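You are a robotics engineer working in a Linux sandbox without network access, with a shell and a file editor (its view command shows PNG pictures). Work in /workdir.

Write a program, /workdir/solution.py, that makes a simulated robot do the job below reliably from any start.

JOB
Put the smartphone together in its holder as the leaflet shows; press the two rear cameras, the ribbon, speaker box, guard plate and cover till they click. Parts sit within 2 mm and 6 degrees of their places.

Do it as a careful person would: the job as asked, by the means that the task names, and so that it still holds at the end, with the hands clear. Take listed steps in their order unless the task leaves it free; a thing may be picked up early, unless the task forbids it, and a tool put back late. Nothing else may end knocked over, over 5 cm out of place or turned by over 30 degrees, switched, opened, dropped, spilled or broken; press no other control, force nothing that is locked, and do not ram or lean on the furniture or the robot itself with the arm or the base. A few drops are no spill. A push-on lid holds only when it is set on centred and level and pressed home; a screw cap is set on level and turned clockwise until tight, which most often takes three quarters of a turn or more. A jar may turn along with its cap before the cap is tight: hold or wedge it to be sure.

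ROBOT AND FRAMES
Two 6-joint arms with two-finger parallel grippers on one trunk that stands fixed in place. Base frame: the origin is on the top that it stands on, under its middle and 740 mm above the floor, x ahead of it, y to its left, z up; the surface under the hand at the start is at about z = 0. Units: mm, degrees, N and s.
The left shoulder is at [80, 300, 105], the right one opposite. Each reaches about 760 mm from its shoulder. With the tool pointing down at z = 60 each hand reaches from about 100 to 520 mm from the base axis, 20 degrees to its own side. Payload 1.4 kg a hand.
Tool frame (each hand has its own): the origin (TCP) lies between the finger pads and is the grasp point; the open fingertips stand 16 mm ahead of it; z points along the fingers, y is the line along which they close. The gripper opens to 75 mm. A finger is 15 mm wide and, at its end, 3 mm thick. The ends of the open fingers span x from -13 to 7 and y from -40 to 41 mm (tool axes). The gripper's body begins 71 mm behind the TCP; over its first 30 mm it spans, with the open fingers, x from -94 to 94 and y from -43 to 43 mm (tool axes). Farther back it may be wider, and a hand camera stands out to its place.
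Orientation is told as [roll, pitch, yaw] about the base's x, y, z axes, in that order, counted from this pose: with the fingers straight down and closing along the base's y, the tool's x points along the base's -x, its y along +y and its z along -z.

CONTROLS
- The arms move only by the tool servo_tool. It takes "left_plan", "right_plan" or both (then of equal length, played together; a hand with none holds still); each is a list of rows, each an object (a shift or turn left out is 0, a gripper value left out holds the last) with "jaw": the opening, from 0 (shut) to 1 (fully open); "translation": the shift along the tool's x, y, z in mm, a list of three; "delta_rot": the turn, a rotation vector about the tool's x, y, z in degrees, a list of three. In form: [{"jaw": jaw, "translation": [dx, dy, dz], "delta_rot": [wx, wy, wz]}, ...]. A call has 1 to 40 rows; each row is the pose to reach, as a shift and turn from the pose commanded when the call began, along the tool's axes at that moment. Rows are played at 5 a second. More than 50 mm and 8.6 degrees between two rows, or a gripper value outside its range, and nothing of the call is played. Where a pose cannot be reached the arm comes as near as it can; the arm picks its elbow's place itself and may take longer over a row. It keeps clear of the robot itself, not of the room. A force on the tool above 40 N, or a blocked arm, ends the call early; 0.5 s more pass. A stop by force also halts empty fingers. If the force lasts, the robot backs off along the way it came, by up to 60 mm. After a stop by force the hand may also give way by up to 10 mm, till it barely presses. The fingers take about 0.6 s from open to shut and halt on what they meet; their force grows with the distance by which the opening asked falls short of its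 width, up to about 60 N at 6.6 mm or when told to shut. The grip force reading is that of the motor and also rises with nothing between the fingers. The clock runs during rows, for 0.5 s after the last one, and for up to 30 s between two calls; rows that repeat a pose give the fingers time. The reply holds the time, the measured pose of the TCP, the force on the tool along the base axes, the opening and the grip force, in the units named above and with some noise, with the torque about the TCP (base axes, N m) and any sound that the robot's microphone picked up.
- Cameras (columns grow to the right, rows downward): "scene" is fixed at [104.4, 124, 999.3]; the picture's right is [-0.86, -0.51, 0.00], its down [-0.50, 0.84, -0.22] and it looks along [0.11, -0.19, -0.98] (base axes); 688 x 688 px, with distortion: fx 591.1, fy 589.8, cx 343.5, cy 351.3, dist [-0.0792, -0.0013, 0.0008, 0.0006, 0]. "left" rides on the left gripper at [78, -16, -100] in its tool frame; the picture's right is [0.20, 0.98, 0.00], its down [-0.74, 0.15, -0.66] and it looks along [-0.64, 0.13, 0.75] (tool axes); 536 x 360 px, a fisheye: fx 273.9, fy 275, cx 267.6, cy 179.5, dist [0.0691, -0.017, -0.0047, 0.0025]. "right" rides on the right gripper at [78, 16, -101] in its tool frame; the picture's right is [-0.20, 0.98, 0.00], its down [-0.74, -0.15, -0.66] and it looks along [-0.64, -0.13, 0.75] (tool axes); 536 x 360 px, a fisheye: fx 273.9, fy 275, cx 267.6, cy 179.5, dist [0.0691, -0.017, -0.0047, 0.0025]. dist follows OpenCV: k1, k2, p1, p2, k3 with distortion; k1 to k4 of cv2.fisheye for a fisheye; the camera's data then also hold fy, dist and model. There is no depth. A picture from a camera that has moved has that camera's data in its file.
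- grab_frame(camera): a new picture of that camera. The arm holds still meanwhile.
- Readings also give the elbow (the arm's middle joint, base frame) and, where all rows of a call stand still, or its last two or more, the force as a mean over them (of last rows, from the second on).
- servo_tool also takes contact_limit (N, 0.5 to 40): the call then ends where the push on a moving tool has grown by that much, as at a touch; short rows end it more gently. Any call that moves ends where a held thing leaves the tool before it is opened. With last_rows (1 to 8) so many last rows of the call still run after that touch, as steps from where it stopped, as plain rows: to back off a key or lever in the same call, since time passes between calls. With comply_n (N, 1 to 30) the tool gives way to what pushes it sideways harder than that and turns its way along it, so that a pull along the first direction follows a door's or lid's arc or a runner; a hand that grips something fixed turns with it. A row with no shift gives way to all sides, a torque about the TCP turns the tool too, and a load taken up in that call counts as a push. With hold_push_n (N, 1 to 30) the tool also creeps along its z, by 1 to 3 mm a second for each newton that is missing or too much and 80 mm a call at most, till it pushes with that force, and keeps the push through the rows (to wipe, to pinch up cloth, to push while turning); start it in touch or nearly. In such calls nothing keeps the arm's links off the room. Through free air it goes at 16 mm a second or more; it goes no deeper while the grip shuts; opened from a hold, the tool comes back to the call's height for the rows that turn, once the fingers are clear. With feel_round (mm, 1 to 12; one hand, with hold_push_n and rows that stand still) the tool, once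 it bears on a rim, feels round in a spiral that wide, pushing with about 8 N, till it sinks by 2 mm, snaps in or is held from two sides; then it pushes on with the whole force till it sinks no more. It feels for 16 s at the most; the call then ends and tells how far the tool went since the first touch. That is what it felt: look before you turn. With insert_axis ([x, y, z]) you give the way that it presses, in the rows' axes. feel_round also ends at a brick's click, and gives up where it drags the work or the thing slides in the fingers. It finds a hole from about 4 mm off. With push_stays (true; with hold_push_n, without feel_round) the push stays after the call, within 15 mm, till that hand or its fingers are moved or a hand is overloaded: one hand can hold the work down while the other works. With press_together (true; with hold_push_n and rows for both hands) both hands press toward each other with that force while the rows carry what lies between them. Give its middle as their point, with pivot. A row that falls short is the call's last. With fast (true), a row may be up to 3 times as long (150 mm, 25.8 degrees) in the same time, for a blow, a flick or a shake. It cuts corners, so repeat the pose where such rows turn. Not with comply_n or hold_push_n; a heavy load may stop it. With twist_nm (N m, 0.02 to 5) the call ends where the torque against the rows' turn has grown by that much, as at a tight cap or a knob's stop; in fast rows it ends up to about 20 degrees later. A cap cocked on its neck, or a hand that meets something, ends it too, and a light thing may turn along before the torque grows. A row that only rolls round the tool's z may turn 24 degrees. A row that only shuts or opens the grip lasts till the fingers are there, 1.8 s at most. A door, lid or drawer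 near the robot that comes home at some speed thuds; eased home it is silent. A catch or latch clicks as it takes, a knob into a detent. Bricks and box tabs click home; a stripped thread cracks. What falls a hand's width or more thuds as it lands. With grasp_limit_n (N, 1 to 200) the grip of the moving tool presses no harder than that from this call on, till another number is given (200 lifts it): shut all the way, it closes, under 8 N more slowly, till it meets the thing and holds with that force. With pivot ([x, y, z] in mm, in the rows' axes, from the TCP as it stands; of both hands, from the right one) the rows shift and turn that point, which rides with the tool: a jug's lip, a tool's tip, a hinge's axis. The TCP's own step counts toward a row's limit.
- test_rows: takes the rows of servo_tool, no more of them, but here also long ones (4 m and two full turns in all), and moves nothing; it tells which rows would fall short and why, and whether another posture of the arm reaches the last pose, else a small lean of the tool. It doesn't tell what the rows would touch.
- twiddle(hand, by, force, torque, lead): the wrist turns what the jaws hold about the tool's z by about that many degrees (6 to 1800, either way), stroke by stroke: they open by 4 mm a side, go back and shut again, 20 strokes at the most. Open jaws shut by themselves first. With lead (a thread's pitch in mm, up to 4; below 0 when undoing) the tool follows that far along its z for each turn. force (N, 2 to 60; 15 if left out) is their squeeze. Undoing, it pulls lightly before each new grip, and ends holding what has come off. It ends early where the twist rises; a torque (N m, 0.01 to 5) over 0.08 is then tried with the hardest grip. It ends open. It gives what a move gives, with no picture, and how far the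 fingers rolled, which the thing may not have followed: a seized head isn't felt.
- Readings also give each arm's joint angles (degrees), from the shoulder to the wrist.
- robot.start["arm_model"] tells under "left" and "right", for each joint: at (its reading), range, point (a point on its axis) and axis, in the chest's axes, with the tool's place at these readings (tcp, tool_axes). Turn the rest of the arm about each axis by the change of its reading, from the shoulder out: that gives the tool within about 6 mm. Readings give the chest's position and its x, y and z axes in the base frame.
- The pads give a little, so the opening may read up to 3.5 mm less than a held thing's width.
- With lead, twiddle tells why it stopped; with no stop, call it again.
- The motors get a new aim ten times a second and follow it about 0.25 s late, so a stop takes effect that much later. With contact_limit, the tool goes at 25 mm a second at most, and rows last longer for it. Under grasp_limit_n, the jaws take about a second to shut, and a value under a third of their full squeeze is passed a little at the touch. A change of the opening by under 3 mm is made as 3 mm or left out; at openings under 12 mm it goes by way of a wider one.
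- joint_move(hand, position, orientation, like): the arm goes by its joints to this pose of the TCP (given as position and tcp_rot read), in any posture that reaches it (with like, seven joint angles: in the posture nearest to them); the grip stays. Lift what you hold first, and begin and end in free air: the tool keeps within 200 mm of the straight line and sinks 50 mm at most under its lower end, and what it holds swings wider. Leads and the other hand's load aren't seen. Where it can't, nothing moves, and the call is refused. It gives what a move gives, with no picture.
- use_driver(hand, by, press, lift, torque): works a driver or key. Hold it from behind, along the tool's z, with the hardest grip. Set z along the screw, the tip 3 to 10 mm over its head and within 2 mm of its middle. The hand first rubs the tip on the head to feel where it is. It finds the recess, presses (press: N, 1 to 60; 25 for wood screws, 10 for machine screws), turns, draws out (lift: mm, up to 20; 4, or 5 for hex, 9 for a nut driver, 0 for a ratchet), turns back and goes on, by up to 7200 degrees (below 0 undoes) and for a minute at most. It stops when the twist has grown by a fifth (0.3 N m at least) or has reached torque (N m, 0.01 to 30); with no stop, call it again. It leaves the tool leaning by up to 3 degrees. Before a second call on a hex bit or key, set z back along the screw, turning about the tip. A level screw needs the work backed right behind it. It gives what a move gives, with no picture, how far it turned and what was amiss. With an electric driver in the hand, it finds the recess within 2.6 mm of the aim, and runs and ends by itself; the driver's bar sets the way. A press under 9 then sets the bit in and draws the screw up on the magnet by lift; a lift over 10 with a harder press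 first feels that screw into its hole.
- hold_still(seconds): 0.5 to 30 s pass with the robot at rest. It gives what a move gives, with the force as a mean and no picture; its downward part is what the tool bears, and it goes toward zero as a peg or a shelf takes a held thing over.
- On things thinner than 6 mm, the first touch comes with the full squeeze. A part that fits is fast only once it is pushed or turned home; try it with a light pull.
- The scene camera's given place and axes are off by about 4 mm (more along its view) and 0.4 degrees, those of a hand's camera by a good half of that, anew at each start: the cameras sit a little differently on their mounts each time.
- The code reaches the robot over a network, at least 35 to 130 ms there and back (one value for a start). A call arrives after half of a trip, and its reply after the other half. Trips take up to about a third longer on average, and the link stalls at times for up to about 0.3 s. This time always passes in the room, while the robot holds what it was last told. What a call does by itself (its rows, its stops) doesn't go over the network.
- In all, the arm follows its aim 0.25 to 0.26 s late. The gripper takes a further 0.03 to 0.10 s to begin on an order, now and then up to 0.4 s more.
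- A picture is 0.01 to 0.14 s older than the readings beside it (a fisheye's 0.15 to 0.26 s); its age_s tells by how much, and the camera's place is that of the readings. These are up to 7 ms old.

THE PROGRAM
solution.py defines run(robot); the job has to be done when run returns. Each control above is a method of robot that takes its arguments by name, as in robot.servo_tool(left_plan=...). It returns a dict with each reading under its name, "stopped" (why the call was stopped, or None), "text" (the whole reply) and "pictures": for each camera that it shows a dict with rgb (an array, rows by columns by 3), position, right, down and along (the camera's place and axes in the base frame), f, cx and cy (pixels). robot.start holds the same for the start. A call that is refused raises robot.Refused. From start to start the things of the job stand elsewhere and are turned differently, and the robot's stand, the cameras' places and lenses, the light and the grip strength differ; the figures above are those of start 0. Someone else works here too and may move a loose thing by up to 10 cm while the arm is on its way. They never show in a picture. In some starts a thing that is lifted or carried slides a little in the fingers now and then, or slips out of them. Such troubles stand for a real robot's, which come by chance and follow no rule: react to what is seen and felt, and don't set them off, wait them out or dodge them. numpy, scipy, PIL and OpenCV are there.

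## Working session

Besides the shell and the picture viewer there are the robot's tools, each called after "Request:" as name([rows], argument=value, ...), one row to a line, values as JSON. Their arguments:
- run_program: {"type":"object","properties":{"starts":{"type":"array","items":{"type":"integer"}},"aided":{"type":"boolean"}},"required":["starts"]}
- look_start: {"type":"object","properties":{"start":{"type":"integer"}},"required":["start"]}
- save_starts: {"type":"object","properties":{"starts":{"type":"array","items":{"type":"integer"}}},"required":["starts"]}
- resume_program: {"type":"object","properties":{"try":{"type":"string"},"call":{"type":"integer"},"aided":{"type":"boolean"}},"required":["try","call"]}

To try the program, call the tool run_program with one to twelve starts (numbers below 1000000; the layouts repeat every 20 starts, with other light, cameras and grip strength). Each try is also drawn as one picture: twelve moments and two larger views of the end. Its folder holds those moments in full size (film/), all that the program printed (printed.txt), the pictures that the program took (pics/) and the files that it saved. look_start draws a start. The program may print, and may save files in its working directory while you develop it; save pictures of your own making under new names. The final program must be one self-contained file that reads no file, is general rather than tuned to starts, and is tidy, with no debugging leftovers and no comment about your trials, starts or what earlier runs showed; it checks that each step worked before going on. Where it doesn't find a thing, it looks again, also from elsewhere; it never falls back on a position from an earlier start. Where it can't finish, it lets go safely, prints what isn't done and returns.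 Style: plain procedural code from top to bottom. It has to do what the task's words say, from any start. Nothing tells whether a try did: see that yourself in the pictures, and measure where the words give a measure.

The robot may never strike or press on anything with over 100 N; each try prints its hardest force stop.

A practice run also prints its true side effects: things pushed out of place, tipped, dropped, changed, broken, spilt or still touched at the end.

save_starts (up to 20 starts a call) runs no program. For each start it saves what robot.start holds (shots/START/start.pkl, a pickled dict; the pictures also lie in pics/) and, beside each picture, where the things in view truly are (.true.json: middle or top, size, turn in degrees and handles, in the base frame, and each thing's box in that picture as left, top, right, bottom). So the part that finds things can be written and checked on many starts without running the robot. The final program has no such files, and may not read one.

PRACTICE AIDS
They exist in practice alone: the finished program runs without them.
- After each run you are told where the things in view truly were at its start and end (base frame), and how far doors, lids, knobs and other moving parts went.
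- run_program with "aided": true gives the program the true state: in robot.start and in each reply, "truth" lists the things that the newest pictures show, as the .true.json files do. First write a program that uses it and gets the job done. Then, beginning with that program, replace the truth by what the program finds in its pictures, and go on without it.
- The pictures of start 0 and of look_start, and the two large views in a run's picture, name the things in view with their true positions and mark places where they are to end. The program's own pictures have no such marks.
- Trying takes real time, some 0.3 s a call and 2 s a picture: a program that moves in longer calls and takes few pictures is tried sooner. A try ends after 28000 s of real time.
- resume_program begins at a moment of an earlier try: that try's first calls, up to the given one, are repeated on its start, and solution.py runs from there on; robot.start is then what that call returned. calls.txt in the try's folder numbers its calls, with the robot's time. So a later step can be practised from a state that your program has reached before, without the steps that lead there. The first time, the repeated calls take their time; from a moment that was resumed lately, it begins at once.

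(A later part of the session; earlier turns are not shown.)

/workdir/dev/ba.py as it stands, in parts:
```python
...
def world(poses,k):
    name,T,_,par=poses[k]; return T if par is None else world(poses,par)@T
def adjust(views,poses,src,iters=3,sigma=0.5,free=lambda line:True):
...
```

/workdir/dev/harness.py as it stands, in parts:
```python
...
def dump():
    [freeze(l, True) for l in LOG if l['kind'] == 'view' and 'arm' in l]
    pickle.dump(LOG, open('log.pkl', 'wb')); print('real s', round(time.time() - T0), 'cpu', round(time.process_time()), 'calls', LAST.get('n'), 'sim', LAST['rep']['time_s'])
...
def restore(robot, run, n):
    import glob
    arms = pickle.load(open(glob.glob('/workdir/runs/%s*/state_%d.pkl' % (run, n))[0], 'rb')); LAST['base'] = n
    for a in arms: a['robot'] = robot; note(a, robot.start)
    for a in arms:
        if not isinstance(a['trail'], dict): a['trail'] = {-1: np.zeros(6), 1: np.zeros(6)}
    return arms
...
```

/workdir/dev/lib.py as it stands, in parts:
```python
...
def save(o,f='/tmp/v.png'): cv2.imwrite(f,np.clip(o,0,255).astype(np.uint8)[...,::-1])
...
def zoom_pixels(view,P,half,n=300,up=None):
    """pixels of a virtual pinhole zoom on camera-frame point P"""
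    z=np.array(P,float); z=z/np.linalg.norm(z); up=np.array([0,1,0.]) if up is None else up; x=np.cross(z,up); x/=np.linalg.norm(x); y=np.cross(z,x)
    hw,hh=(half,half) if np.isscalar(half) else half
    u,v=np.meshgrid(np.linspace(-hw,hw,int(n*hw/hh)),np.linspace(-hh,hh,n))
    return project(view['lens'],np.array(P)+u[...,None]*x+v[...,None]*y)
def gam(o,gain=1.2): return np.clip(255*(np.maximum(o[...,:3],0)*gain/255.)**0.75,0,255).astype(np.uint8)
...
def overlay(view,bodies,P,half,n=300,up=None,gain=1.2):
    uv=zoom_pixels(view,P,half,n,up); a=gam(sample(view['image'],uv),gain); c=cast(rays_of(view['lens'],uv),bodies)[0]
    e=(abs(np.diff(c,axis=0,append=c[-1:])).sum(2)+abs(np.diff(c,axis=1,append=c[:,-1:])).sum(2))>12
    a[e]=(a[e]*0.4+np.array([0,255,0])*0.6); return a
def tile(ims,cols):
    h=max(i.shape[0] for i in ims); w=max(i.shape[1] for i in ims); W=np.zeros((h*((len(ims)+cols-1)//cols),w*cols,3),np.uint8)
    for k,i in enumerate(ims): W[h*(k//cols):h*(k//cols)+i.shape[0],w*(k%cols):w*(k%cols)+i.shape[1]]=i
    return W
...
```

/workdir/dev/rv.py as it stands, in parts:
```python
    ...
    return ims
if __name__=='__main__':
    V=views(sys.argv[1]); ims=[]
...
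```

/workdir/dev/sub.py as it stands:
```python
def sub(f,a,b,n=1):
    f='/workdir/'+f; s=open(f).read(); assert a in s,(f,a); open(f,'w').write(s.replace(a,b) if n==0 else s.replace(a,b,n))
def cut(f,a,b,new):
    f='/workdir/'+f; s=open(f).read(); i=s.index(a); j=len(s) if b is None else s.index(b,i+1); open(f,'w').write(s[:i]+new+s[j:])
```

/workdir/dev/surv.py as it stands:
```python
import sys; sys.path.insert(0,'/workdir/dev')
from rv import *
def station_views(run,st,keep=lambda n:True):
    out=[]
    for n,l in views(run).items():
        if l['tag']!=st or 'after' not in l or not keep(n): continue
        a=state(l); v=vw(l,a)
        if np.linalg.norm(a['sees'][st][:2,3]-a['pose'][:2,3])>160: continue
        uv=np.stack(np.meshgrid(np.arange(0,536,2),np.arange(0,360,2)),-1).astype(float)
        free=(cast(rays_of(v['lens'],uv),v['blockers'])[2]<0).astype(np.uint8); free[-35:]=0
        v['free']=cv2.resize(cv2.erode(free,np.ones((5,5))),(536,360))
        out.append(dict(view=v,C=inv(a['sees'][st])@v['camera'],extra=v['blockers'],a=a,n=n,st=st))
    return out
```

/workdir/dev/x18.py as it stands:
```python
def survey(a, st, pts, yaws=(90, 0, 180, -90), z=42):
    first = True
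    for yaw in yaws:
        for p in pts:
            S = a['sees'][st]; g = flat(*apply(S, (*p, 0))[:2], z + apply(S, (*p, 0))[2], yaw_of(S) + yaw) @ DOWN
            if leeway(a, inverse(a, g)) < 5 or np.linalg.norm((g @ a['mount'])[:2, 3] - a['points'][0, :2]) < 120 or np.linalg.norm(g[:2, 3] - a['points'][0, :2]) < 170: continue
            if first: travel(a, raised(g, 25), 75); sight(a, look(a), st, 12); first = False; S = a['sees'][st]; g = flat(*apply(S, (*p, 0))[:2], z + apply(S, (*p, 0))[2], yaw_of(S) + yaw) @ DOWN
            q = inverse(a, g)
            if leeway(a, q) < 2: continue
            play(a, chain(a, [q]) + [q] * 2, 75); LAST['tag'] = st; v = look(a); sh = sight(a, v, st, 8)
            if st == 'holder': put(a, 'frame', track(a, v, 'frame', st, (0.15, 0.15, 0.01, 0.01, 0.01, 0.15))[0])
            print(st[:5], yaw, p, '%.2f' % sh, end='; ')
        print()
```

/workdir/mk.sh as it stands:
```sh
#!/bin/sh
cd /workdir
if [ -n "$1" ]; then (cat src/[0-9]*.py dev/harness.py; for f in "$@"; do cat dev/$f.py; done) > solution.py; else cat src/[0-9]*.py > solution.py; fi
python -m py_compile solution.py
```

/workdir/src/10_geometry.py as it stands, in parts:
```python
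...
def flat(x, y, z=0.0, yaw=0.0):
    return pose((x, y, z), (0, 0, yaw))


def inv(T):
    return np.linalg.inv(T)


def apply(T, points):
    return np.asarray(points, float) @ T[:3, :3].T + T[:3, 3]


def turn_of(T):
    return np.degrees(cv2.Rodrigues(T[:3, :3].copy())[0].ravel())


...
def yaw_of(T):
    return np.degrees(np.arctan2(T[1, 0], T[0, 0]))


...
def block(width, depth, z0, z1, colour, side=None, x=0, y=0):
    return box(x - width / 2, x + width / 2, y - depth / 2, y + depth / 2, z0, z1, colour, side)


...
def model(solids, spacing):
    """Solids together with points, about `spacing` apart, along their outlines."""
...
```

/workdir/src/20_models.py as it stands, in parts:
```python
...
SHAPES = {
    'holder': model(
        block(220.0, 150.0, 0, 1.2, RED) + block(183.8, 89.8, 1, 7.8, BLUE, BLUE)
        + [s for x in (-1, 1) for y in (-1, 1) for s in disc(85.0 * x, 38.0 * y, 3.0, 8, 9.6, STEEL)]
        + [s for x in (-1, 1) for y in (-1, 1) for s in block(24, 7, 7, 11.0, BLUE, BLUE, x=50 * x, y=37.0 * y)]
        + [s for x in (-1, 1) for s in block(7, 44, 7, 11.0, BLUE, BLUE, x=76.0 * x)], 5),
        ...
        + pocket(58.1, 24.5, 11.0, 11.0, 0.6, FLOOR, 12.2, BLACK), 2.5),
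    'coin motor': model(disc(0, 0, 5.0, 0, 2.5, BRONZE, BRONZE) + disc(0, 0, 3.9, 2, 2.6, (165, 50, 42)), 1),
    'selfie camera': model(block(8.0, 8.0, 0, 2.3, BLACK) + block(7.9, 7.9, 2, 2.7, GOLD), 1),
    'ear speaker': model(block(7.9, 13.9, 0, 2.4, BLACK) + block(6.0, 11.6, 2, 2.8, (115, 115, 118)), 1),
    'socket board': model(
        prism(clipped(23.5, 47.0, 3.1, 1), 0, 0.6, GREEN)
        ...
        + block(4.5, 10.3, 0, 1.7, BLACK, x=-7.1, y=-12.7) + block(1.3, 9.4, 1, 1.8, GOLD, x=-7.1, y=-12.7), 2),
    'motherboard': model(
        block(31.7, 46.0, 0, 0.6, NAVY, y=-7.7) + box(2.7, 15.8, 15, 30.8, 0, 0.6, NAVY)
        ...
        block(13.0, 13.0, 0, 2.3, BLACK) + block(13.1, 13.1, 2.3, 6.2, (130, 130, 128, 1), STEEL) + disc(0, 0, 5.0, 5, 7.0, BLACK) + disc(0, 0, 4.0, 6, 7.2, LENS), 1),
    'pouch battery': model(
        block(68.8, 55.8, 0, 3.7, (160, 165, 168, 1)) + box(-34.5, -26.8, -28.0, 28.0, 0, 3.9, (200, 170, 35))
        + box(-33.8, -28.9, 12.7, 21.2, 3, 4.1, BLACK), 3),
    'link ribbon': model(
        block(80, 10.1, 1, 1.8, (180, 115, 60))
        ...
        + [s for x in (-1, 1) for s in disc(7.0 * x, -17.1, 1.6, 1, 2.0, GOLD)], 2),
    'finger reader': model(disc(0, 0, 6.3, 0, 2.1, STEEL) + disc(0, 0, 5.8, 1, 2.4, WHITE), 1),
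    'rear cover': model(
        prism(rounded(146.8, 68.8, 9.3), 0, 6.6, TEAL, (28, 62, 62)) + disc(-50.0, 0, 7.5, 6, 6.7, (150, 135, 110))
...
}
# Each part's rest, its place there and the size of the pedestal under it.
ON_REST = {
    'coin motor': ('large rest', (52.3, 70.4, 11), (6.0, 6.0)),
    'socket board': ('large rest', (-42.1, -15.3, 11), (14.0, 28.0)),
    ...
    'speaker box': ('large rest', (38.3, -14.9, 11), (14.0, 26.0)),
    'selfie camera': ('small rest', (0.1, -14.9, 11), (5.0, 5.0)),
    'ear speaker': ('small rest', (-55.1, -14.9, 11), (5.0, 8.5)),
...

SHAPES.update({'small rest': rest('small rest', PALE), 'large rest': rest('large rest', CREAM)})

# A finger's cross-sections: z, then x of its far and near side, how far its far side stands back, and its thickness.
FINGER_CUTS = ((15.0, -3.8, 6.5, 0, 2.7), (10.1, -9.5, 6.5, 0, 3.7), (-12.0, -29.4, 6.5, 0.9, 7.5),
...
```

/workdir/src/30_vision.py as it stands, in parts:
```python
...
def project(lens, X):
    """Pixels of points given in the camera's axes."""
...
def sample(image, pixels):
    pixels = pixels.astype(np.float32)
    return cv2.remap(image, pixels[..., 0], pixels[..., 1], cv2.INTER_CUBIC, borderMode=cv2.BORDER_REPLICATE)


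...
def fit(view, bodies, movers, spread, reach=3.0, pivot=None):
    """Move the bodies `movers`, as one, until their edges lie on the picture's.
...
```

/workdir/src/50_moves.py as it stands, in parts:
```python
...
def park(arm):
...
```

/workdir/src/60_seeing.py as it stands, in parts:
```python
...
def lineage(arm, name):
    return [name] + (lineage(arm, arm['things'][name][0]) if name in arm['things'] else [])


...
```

View /tmp/v.png

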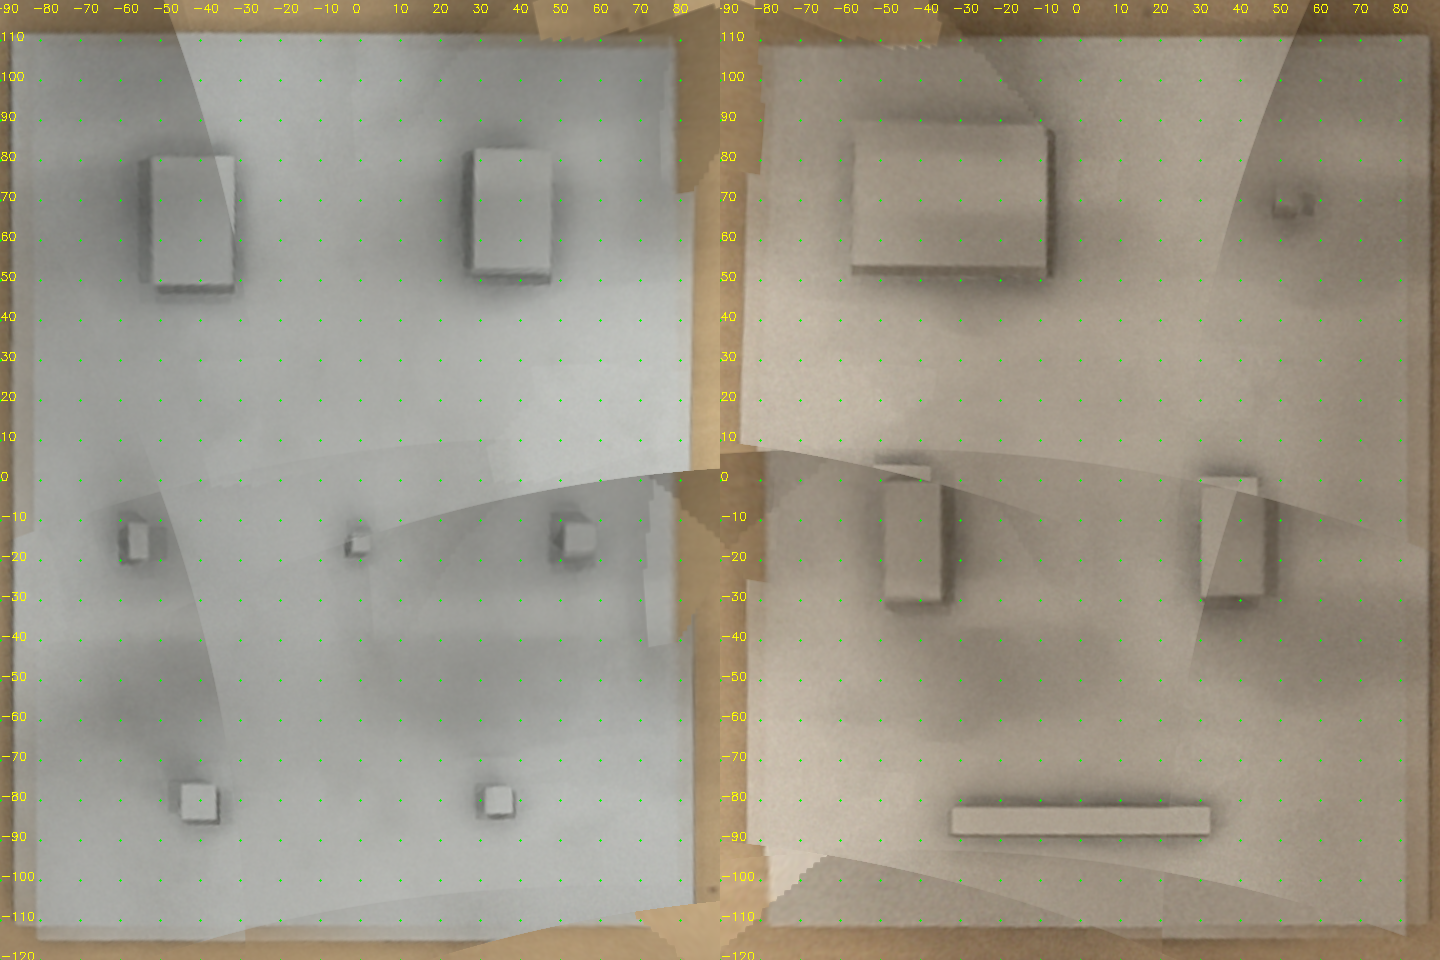

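```bash
cd /workdir; cp src/20_models.py dev/models_old.py; python - <<'E'
import sys; sys.path.insert(0,'/workdir/dev')
from sub import *
cut('src/20_models.py',"# Each part's rest","SHAPES.update",'''# Each part's rest, its place there, and the size and offset of the pedestal under it.
ON_REST = {
    'coin motor': ('large rest', (52.3, 70.4, 11), (5.5, 5.5, 0)),
    'socket board': ('large rest', (-42.1, -15.3, 11), (15.0, 32.5, 0)),
    'pouch battery': ('large rest', (-32.0, 70.2, 11), (48.0, 38.0, 0)),
    'link ribbon': ('large rest', (0.0, -85.2, 9), (64.0, 7.0, 0)),
    'speaker box': ('large rest', (38.3, -14.9, 11), (15.5, 30.0, 0)),
    'selfie camera': ('small rest', (0.1, -14.9, 11), (5.0, 5.0, 0)),
    'ear speaker': ('small rest', (-55.1, -14.9, 11), (5.0, 9.8, 0)),
    'motherboard': ('small rest', (-42.3, 71.3, 11), (21.5, 32.2, -7.5)),
    'small camera': ('small rest', (35.3, -80.1, 11), (7.0, 7.0, 0)),
    'large camera': ('small rest', (-40.0, -80.2, 11), (9.1, 9.1, 0)),
    'guard plate': ('small rest', (38.2, 68.4, 11), (20.0, 31.5, 0)),
    'finger reader': ('small rest', (55.3, -15.0, 11), (8.0, 8.0, 0)),
}


def rest(name, colour):
    pedestals = [block(width, depth, 3, z if z == 11 else 10.0, colour, x=x, y=y + offset)[0]
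                 for where, (x, y, z), (width, depth, offset) in ON_REST.values() if where == name]
    return model(block(170, 230, 0, 3.0, colour) + pedestals, 3)


''')
E
cat > dev/ba2.py <<'E'
import sys; sys.path.insert(0,'/workdir/dev')
from surv import *
import ba, re
SEATS = {'coin motor': (58.1, 24.5, 11), 'selfie camera': (-64.8, 8.5, 11), 'ear speaker': (-64.8, -6.8, 11), 'socket board': (58, -7.2, 11), 'motherboard': (-43.2, 0, 11), 'pouch battery': (9.4, 0, 11)}
def collect(sets):
    V=[]; P={}
    for run,st,keep,tag,skip in sets:
        vs=station_views(run,st,keep)
        if not vs: continue
        a=vs[0]['a']; names=[n for n in SHAPES if lineage(a,n)[-1]==st and n not in skip]
        for n in names:
            if (tag,n) in P: continue
            if n==st: P[tag,n]=[n,np.eye(4),np.zeros(6),None]; continue
            par,T=a['things'][n]; sp=[1,1,0,0,0,2]
            if par.endswith('rest'): T=flat(*ON_REST[n][1]); sp=[1,1,0.5*(n=='link ribbon'),0,0,2]
            elif n in SEATS: T=flat(*T[:2,3],11,yaw_of(T))
            elif n!='frame': sp=[1,1,1,2,2,3]
            P[tag,n]=[n,T,np.array(sp,float),(tag,par)]
        for v in vs:
            v['keys']=[(tag,n) for n in names]; v['run']=run
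            b=[(SHAPES[n],inv(v['C'])@ba.world(P,(tag,n))) for n in names]
            b2,sh=fit(v['view'],b+v['extra'],list(range(len(b))),np.array([3,3,3,1,1,1.]),8,inv(v['C'])@inv(v['a']['sees'][st])@v['a']['pose'])
            v['C']=inv(b2[names.index(st)][1])
            if sh>0.5: V.append(v)
    return V,P
ALL=lambda n:True
SETS=[('020','small rest',ALL,'a',()),('020','large rest',ALL,'a',()),('020','rear cover',ALL,'a',()),('020','holder',lambda n:n<=130,'a',()),('020','holder',lambda n:n>=138,'b',()),
      ('021','small rest',ALL,'c',()),('021','large rest',ALL,'c',()),('021','holder',lambda n:n>=28,'c',('finger reader',)),('021','holder',lambda n:n<28,'c',())]
if __name__=='__main__':
    V,P=collect(SETS); print(len(V))
    src=open('/workdir/src/20_models.py').read(); i=src.index("# A finger's")
    out=ba.adjust(V,P,src[:i],4,0.5); open('/tmp/models_new.py','w').write(out+src[i:])
    for k,p in P.items():
        if p[3]: print(k,np.r_[p[1][:3,3],turn_of(p[1])].round(2))
    pickle.dump((V,P),open('/tmp/ba2.pkl','wb'))
E
time python dev/ba2.py; diff /tmp/models_new.py src/20_models.py | grep '^<'
```

```text
116
iter 0 share 0.76 mad 0.15 86216
iter 1 share 0.8 mad 0.144 87299
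iter 2 share 0.8 mad 0.145 86784
iter 3 share 0.81 mad 0.145 86076
('a', 'selfie camera') [  0.05 -14.91  11.     0.    -0.    -0.34]
('a', 'ear speaker') [-55.14 -14.86  11.    -0.     0.     0.03]
('a', 'motherboard') [-42.34  71.26  11.     0.     0.     0.03]
('a', 'small camera') [ 35.15 -80.13  11.     0.     0.     0.09]
('a', 'large camera') [-40.08 -80.06  11.    -0.     0.     0.33]
('a', 'guard plate') [38.19 68.39 11.    0.   -0.    0.04]
('a', 'finger reader') [ 55.29 -15.    11.    -0.     0.     0.  ]
('a', 'coin motor') [52.39 70.26 11.    0.    0.    0.  ]
('a', 'socket board') [-42.03 -15.34  11.     0.     0.    -0.03]
('a', 'pouch battery') [-32.04  70.12  11.    -0.     0.    -0.06]
('a', 'link ribbon') [  0.1  -85.3    9.24  -0.     0.    -0.01]
('a', 'speaker box') [ 38.27 -15.03  11.     0.    -0.     0.04]
('a', 'frame') [-0.08 -0.07  0.    0.    0.    0.01]
('b', 'frame') [-1.06  0.31  0.    0.02  0.   -0.45]
('c', 'frame') [ 0.16 -0.32  0.02 -0.03  0.09  0.04]
('c', 'coin motor') [58.5  23.76 11.    0.    0.   -0.02]
('c', 'selfie camera') [-64.78   8.29  11.    -0.    -0.     2.25]
('c', 'ear speaker') [-64.64  -7.1   11.     0.     0.     0.82]
('c', 'socket board') [58.01 -7.62 11.   -0.   -0.    1.86]
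('c', 'motherboard') [-43.91  -0.31  11.     0.    -0.    -0.44]
('c', 'small camera') [-47.48  23.91  11.09   4.24  -2.29  -1.1 ]
('c', 'large camera') [-62.68  23.69  10.92   0.99   0.27  -0.51]
('c', 'pouch battery') [ 9.52  0.13 11.    0.   -0.    0.17]
('c', 'link ribbon') [  8.52 -20.    14.25  -1.    -0.08   1.58]
('c', 'guard plate') [-54.14  -7.82  14.31  -0.36   0.39  -3.6 ]
('c', 'speaker box') [58.31  9.5  14.29  0.06 -0.68  1.35]
('c', 'finger reader') [-49.15  -0.03  15.82  -1.69   0.07   0.01]
<         block(220.64, 150.36, 0, 1.14, RED) + block(184.34, 89.86, 1, 7.79, BLUE, BLUE)
<         + [s for x in (-1, 1) for y in (-1, 1) for s in disc(85.26 * x, 38.19 * y, 3.00, 8, 9.46, STEEL)]
<         + [s for x in (-1, 1) for y in (-1, 1) for s in block(24, 7, 7, 10.53, BLUE, BLUE, x=50 * x, y=36.98 * y)]
<         + [s for x in (-1, 1) for s in block(7, 44, 7, 10.68, BLUE, BLUE, x=76.20 * x)], 5),
<         + ring(rounded(144.77, 66.13, 7.99), rounded(140.57, 62.29, 6.22), 9, 14.63, BLACK)
<         + [s for y in (-1, 1) for s in block(55.11, 10.00, FLOOR, FLOOR + 1 / 10, TAPE, x=9.52, y=14.04 * y)]
<         + box(-27.03, -25.76, -32, 32, FLOOR, 13.41, BLACK) + box(44.62, 45.84, -32, 32, FLOOR, 13.61, BLACK)
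<         + box(-26, 45, 28.81, 32, FLOOR, 13.97, GREY) + box(-26, 45, -32, -28.59, FLOOR, 13.45, GREY)
<         + box(45, 71, 16.72, 18.24, FLOOR, 12.96, BLACK)
<         + prism([(-71, -15), (-71, -27), (-66, -32), (-59.62, -32), (-59.67, -15)], FLOOR, 13.01, BLACK)
<         + [s for y in (-19.93, -26.99) for s in disc(-65.28, y, 1.77, 13, 14.11, GOLD)]
<         + pocket(-62.42, 23.15, 13.80, 14.06, 0.33, FLOOR, 12.18, BLACK) + pocket(-47.71, 23.39, 11.06, 11.17, 0.67, FLOOR, 12.17, BLACK)
<         + pocket(-64.95, 8.62, 8.85, 9.16, 0.56, FLOOR, 12.14, BLACK) + pocket(-64.90, -6.64, 8.97, 14.83, 0.37, FLOOR, 12.03, BLACK)
<         + pocket(58.19, 24.55, 11.42, 10.61, 0.40, FLOOR, 12.36, BLACK), 2.50),
<     'coin motor': model(disc(0, 0, 4.89, 0, 2.13, BRONZE, BRONZE) + disc(0, 0, 3.87, 2, 3.05, (165, 50, 42)), 1),
<     'selfie camera': model(block(7.62, 7.54, 0, 1.86, BLACK) + block(7.98, 7.94, 2, 2.37, GOLD), 1),
<     'ear speaker': model(block(7.72, 13.70, 0, 2.24, BLACK) + block(6.15, 11.40, 2, 2.98, (115, 115, 118)), 1),
<         prism(clipped(23.66, 47.01, 3.14, 1), 0, 0.38, GREEN)
<         + box(-11.39, -4.01, 4.32, 12.45, 0, 2.28, BLACK) + box(4.34, 12.05, 3.11, 11.50, 0, 2.37, STEEL)
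<         + block(4.28, 9.82, 0, 1.70, BLACK, x=-7.10, y=-12.69) + block(1.25, 9.40, 1, 1.84, GOLD, x=-7.05, y=-12.70), 2),
<         block(31.82, 45.98, 0, 0.24, NAVY, y=-7.77) + box(2.85, 15.93, 15, 31.26, 0, 0.06, NAVY)
<         + box(-15.50, 15.21, -10.85, 4.17, 0, 2.31, STEEL) + box(4.77, 13.73, 17.21, 28.21, 0, 2.09, STEEL)
<         + box(-13.93, 2.19, -27.98, -12.60, 0, 2.07, COPPER)
<         + block(4.68, 10.69, 0, 2.17, BLACK, x=9.46, y=-20.21) + block(1.30, 9.40, 1, 1.80, GOLD, x=9.30, y=-20.00), 2),
<         block(9.98, 9.92, 0, 4.68, BLACK) + disc(0, 0, 3.52, 4, 6.06, BLACK) + disc(0, 0, 3.17, 6, 6.25, LENS), 1),
<         block(14.23, 14.19, 0, 0.52, BLACK) + block(11.74, 11.63, 0.48, 6.50, (130, 130, 128, 1), STEEL) + disc(0, 0, 5.22, 5, 6.77, BLACK) + disc(0, 0, 4.79, 6, 6.72, LENS), 1),
<         block(68.72, 55.84, 0, 3.87, (160, 165, 168, 1)) + box(-34.32, -26.80, -28.01, 28.39, 0, 3.91, (200, 170, 35))
<         + box(-33.50, -28.76, 12.41, 21.07, 3, 4.34, BLACK), 3),
<         block(80, 10.06, 1, 1.67, (180, 115, 60))
<         + [s for x in (-1, 1) for s in block(5.82, 11.52, 0, 1.49, WHITE, BLACK, x=42.70 * x)], 2),
<         prism(clipped(31.86, 45.65, 4.30, 0), 0, 0.84, SLATE)
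<         + box(-11.13, 12.09, -18.22, -4.99, 0, 1.18, COPPER) + pocket(4.02, 7.97, 14.42, 14.42, 0.67, 0, 2.18, BLACK), 2),
<         prism(clipped(23.58, 42.80, 4.52, 2), 0, 1.50, (48, 47, 45)) + box(-6.60, 7.61, 1.92, 17.12, 1, 2.08, STEEL)
<         + [s for x in (-1, 1) for s in disc(7.02 * x, -17.07, 1.58, 1, 2.13, GOLD)], 2),
<     'finger reader': model(disc(0, 0, 5.90, 0, 2.13, STEEL) + disc(0, 0, 5.76, 1, 2.28, WHITE), 1),
<         prism(rounded(146.92, 68.83, 9.31), 0, 6.50, TEAL, (28, 62, 62)) + disc(-50.00, 0, 7.50, 6, 6.70, (150, 135, 110))
<         + prism(rounded(31.68, 17.05, 3.22) + (-55.66, 23.27), 6, 8.37, BLACK)
<         + disc(-62.38, 23.29, 5.49, 8, 8.60, STEEL) + disc(-62.37, 23.30, 4.41, 8, 8.63, LENS)
<         + disc(-47.62, 23.30, 3.96, 8, 8.68, STEEL) + disc(-47.60, 23.32, 3.12, 8, 8.68, LENS), 3),
<     'coin motor': ('large rest', (52.28, 70.48, 11), (5.31, 5.36, 0)),
<     'socket board': ('large rest', (-42.09, -14.73, 11), (15.10, 31.00, 0)),
<     'pouch battery': ('large rest', (-32.08, 70.00, 11), (48.11, 38.10, 0)),
<     'link ribbon': ('large rest', (0.25, -85.46, 9), (64.50, 6.35, 0)),
<     'speaker box': ('large rest', (38.44, -15.12, 11), (14.96, 28.85, 0)),
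<     'selfie camera': ('small rest', (0.05, -14.74, 11), (4.19, 4.47, 0)),
<     'ear speaker': ('small rest', (-55.51, -14.95, 11), (4.51, 8.96, 0)),
<     'motherboard': ('small rest', (-42.17, 71.87, 11), (20.43, 31.92, -6.93)),
<     'small camera': ('small rest', (35.45, -80.12, 11), (6.50, 6.51, 0)),
<     'large camera': ('small rest', (-40.14, -80.22, 11), (8.22, 8.64, 0)),
<     'guard plate': ('small rest', (38.30, 68.77, 11), (20.27, 31.32, 0)),
<     'finger reader': ('small rest', (55.43, -14.74, 11), (7.16, 7.57, 0)),
<     pedestals = [block(width, depth, 3, z if z == 11 else 9.65, colour, x=x, y=y + offset)[0]
<     return model(block(170, 230, 0, 3.01, colour) + pedestals, 3)
real	0m45.407s
user	1m7.349s
sys	0m1.494s
```

```bash
cd /workdir; cat > dev/pz.py <<'E'
import sys; sys.path.insert(0,'/workdir/dev')
from surv import *
import ba
def part_views(V,P,key,count=6):
    c=[]
    for v in V:
        if key not in v['keys']: continue
        T=inv(v['C'])@ba.world(P,key); X=apply(T,(0,0,2)); uv=project(v['view']['lens'],X)
        if not (15<uv[0]<520 and 15<uv[1]<330) or v['view']['free'][int(uv[1])-12:int(uv[1])+12,int(uv[0])-12:int(uv[0])+12].min()<1: continue
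        eye=inv(T)[:3,3]; c.append((np.linalg.norm(X),eye/np.linalg.norm(eye),v,T))
    c.sort(key=lambda t:t[0]); c=[x for x in c if x[0]<c[0][0]*1.45]; out=[c[0]]
    while len(out)<min(count,len(c)): out.append(max(c,key=lambda x:min(np.linalg.norm(x[1]-o[1]) for o in out)))
    return out
def sheet(V,P,keys,M=None,half=10,size=250,gain=1.5):
    ims=[]
    for key in keys:
        pv=part_views(V,P,key); row=[];row2=[]
        for r,eye,v,T in pv:
            uv=zoom_pixels(v['view'],apply(T,(0,0,2)),half,size,up=-T[:3,2]+0.2*T[:3,1]); row.append(gam(sample(v['view']['image'],uv),gain).copy()); cv2.putText(row[-1],'%d %s'%(v['n'],eye.round(1)),(3,14),0,0.4,(255,255,0),1)
            if M: row2.append(overlay(v['view'],[(M[k[1]],inv(v['C'])@ba.world(P,k)) for k in v['keys']],apply(T,(0,0,2)),half,size,up=-T[:3,2]+0.2*T[:3,1],gain=gain))
        for r in (row,row2)[:1+bool(M)]: ims+=r+[r[0]*0]*(6-len(r))
    save(tile(ims,6))
E
python - <<'E'
import sys; sys.path.insert(0,'/workdir/dev')
from pz import *
V,P=pickle.load(open('/tmp/ba2.pkl','rb'))
sheet(V,P,[('a',n) for n in ('coin motor','selfie camera','ear speaker','finger reader')])
E
cp /tmp/v.png /tmp/v1.png; python - <<'E'
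import sys; sys.path.insert(0,'/workdir/dev')
from pz import *
V,P=pickle.load(open('/tmp/ba2.pkl','rb'))
sheet(V,P,[('a','small camera'),('c','small camera'),('a','large camera'),('c','large camera')],half=12,gain=2.0)
E
```

```text
(no output)
```

View /tmp/v1.png

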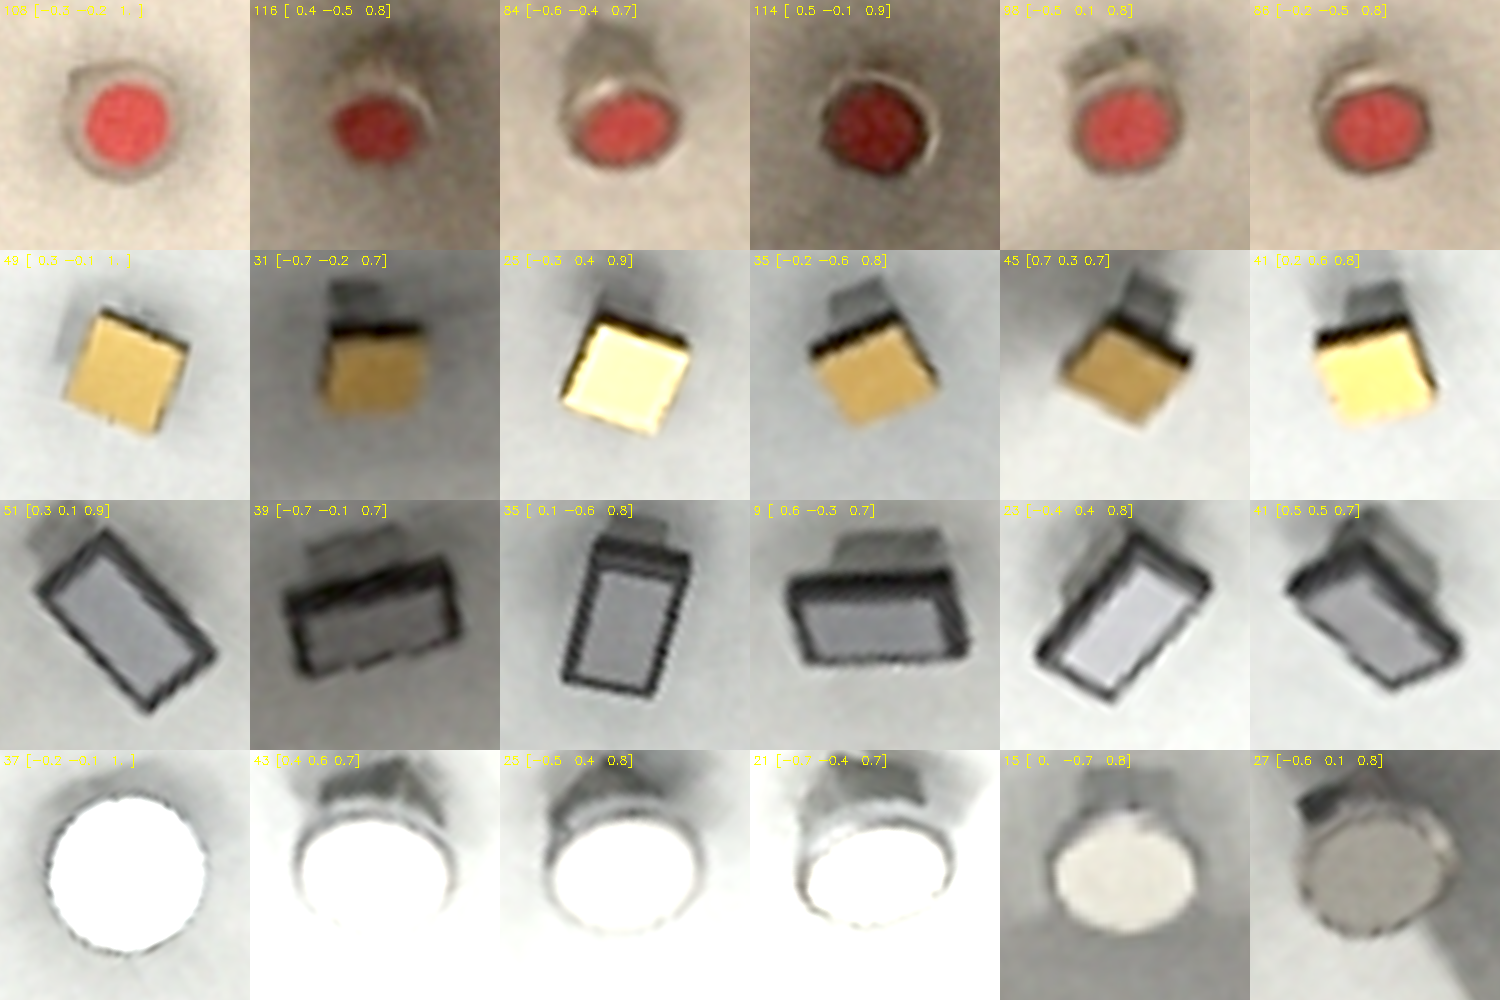

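View /tmp/v.png

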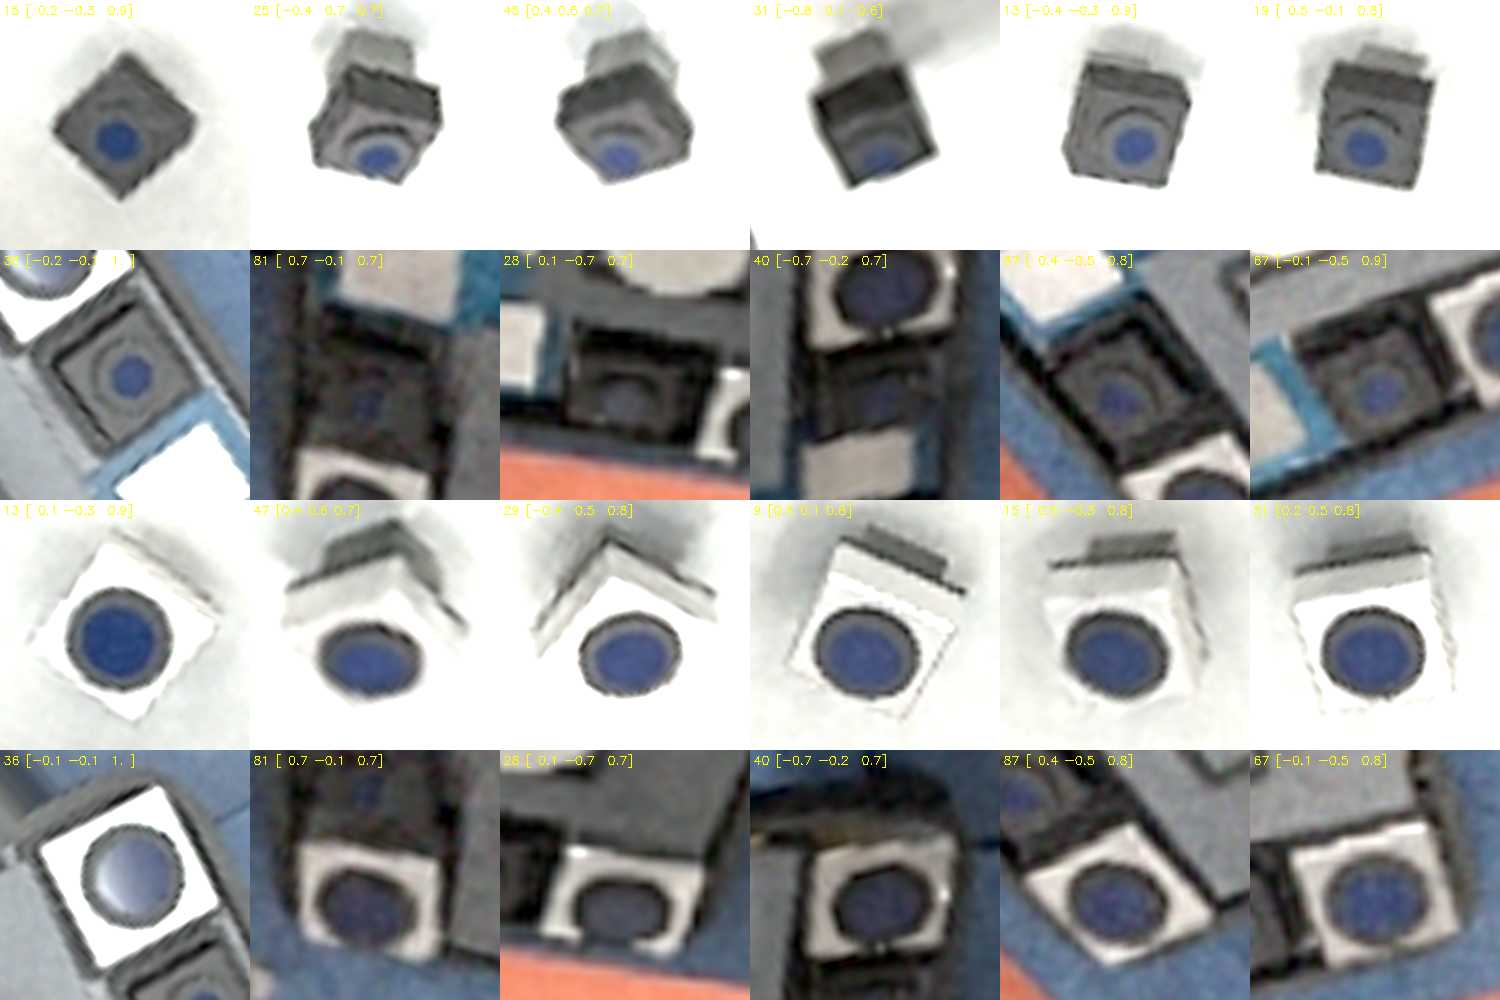

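```bash
cd /workdir; sed -i 's/play(a, chain(a, \[q\]) + \[q\] \* 2, 75)/play(a, chain(a, [within_reach(a, raised(a["pose"], 25)), within_reach(a, raised(g, 25)), q]) + [q] * 2, 75)/' dev/x18.py; cat > dev/e19.py <<'E'
def experiment(robot):
    L, R = arms = restore(robot, '017', 461)
    survey(L, 'holder', [(-60, 15), (-10, 15), (60, 15), (60, -45), (-60, -45), (-110, 0), (-60, 50)], z=46); park(L)
    survey(R, 'holder', [(-60, 15), (0, 15), (60, 25), (60, -35), (-60, -45), (110, 20)], z=46); park(R)
    robot.grab_frame(camera='scene')
    for k, t in LAST['truth'].items(): print(k, t['centre'], t.get('yaw'), t.get('tilt'), t.get('foot_top_z'))
E
./mk.sh x18 e19
```

```text
(no output)
```

Request:
resume_program(try="017_start0", call=461, aided=true)

```text
start 0: the program ran to its end; ended at 650 s after 57 calls; force stops 0; side effects: none; picture: runs/022_start0/film.png
truly, at the start (base frame, mm): ear speaker middle [290.0, 238.0, 13.0], turned -92.0 degrees; selfie camera middle [287.0, 183.0, 13.0], turned -92.0 degrees; coin motor middle [391.0, -366.0, 13.0], turned -90.0 degrees; motherboard middle [375.0, 221.0, 12.0], turned -92.0 degrees; socket board middle [306.0, -273.0, 13.0], turned -90.0 degrees; pouch battery middle [391.0, -282.0, 13.0], turned -90.0 degrees; finger reader middle [285.0, 128.0, 12.0], turned -92.0 degrees; large camera middle [224.0, 225.0, 15.0], turned -92.0 degrees; small camera middle [221.0, 150.0, 14.0], turned -92.0 degrees; link ribbon middle [236.0, -315.0, 10.0], turned -90.0 degrees; speaker box middle [306.0, -353.0, 12.0], turned -90.0 degrees; guard plate middle [369.0, 141.0, 12.0], turned -92.0 degrees; rear cover middle [433.0, -97.0, 4.0], turned 99.0 degrees; large parts rest middle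 [321.0, -315.0, 6.0], turned -90.0 degrees; green slim plug middle [395.0, 406.0, 4.0], turned -90.0 degrees; small parts rest middle [302.0, 182.0, 6.0], turned -92.0 degrees
truly, at the end (base frame, mm): ear speaker middle [285.0, 25.0, 13.0], turned -90.0 degrees; selfie camera middle [301.0, 25.0, 13.0], turned -89.0 degrees; coin motor middle [317.0, -98.0, 13.0], turned -89.0 degrees; motherboard middle [292.0, 3.0, 13.0], turned -90.0 degrees; socket board middle [285.0, -98.0, 13.0], turned -90.0 degrees; pouch battery middle [293.0, -50.0, 13.0], turned -90.0 degrees; finger reader middle [285.0, 128.0, 12.0], turned -92.0 degrees; large camera middle [316.0, 22.0, 15.0], turned -91.0 degrees; small camera middle [316.0, 7.0, 15.0], turned -89.0 degrees; link ribbon middle [273.0, -49.0, 15.0], turned -88.0 degrees; speaker box middle [307.0, -353.0, 12.0], turned -90.0 degrees; guard plate middle [369.0, 141.0, 12.0], turned -92.0 degrees; rear cover middle [433.0, -97.0, 4.0], turned 99.0 degrees; green dock lead middle [290.0, 425.0, 2.0]; large parts rest middle [322.0, -315.0, 6.0], turned -90.0 degrees; green slim plug middle [395.0, 406.0, 4.0], turned -90.0 degrees
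holde 90 (-60, 15) 0.71; holde 90 (-10, 15) 0.77; holde 90 (60, -45) 0.80; holde 90 (-60, -45) 0.70; holde 90 (-110, 0) 0.72; holde 90 (-60, 50) 0.67; 
holde 0 (-60, 15) 0.73; holde 0 (-10, 15) 0.63; holde 0 (-60, -45) 0.74; holde 0 (-110, 0) 0.73; holde 0 (-60, 50) 0.70; 

holde -90 (60, -45) 0.68; 
holde 90 (-60, 15) 0.69; holde 90 (0, 15) 0.74; holde 90 (60, 25) 0.75; holde 90 (60, -35) 0.76; holde 90 (-60, -45) 0.71; holde 90 (110, 20) 0.79; 
holde 0 (110, 20) 0.71; 
holde 180 (-60, 15) 0.69; holde 180 (0, 15) 0.77; holde 180 (60, 25) 0.78; holde 180 (60, -35) 0.77; holde 180 (-60, -45) 0.74; holde 180 (110, 20) 0.79; 

ear speaker [285.0, 25.0, 13.0] -90.0 0 [11.0, 14.0]
selfie camera [301.0, 25.0, 13.0] -89.0 0 [11.0, 14.0]
coin motor [317.0, -98.0, 13.0] -89.0 0 [11.0, 14.0]
motherboard [292.0, 3.0, 13.0] -90.0 0 [11.0, 14.0]
socket board [285.0, -98.0, 13.0] -90.0 0 [11.0, 14.0]
pouch battery [293.0, -50.0, 13.0] -90.0 0 [11.0, 16.0]
finger reader [285.0, 128.0, 12.0] -92.0 0 [11.0, 14.0]
link ribbon [273.0, -49.0, 15.0] -88.0 0 [14.0, 16.0]
speaker box [307.0, -353.0, 12.0] -90.0 0 [11.0, 13.0]
guard plate [369.0, 141.0, 12.0] -92.0 0 [11.0, 14.0]
rear cover [433.0, -97.0, 4.0] 99.0 0 [0.0, 9.0]
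smartphone frame [293.0, -40.0, 12.0] -90.0 0 [9.0, 15.0]
small parts rest [302.0, 182.0, 6.0] -92.0 0 [0.0, 11.0]
large parts rest [322.0, -315.0, 6.0] -90.0 0 [0.0, 11.0]
smartphone leaflet [614.0, -161.0, 133.0] -95.0 0 [0.0, 265.0]
green slim plug [395.0, 406.0, 4.0] -90.0 90 [0.0, 7.0]
large camera [316.0, 22.0, 15.0] -91.0 0 [11.0, 19.0]
small camera [316.0, 7.0, 15.0] -89.0 0 [11.0, 18.0]
green dock lead [290.0, 425.0, 2.0] None None None
real s 71 cpu 11 calls 57 sim 649.6
```

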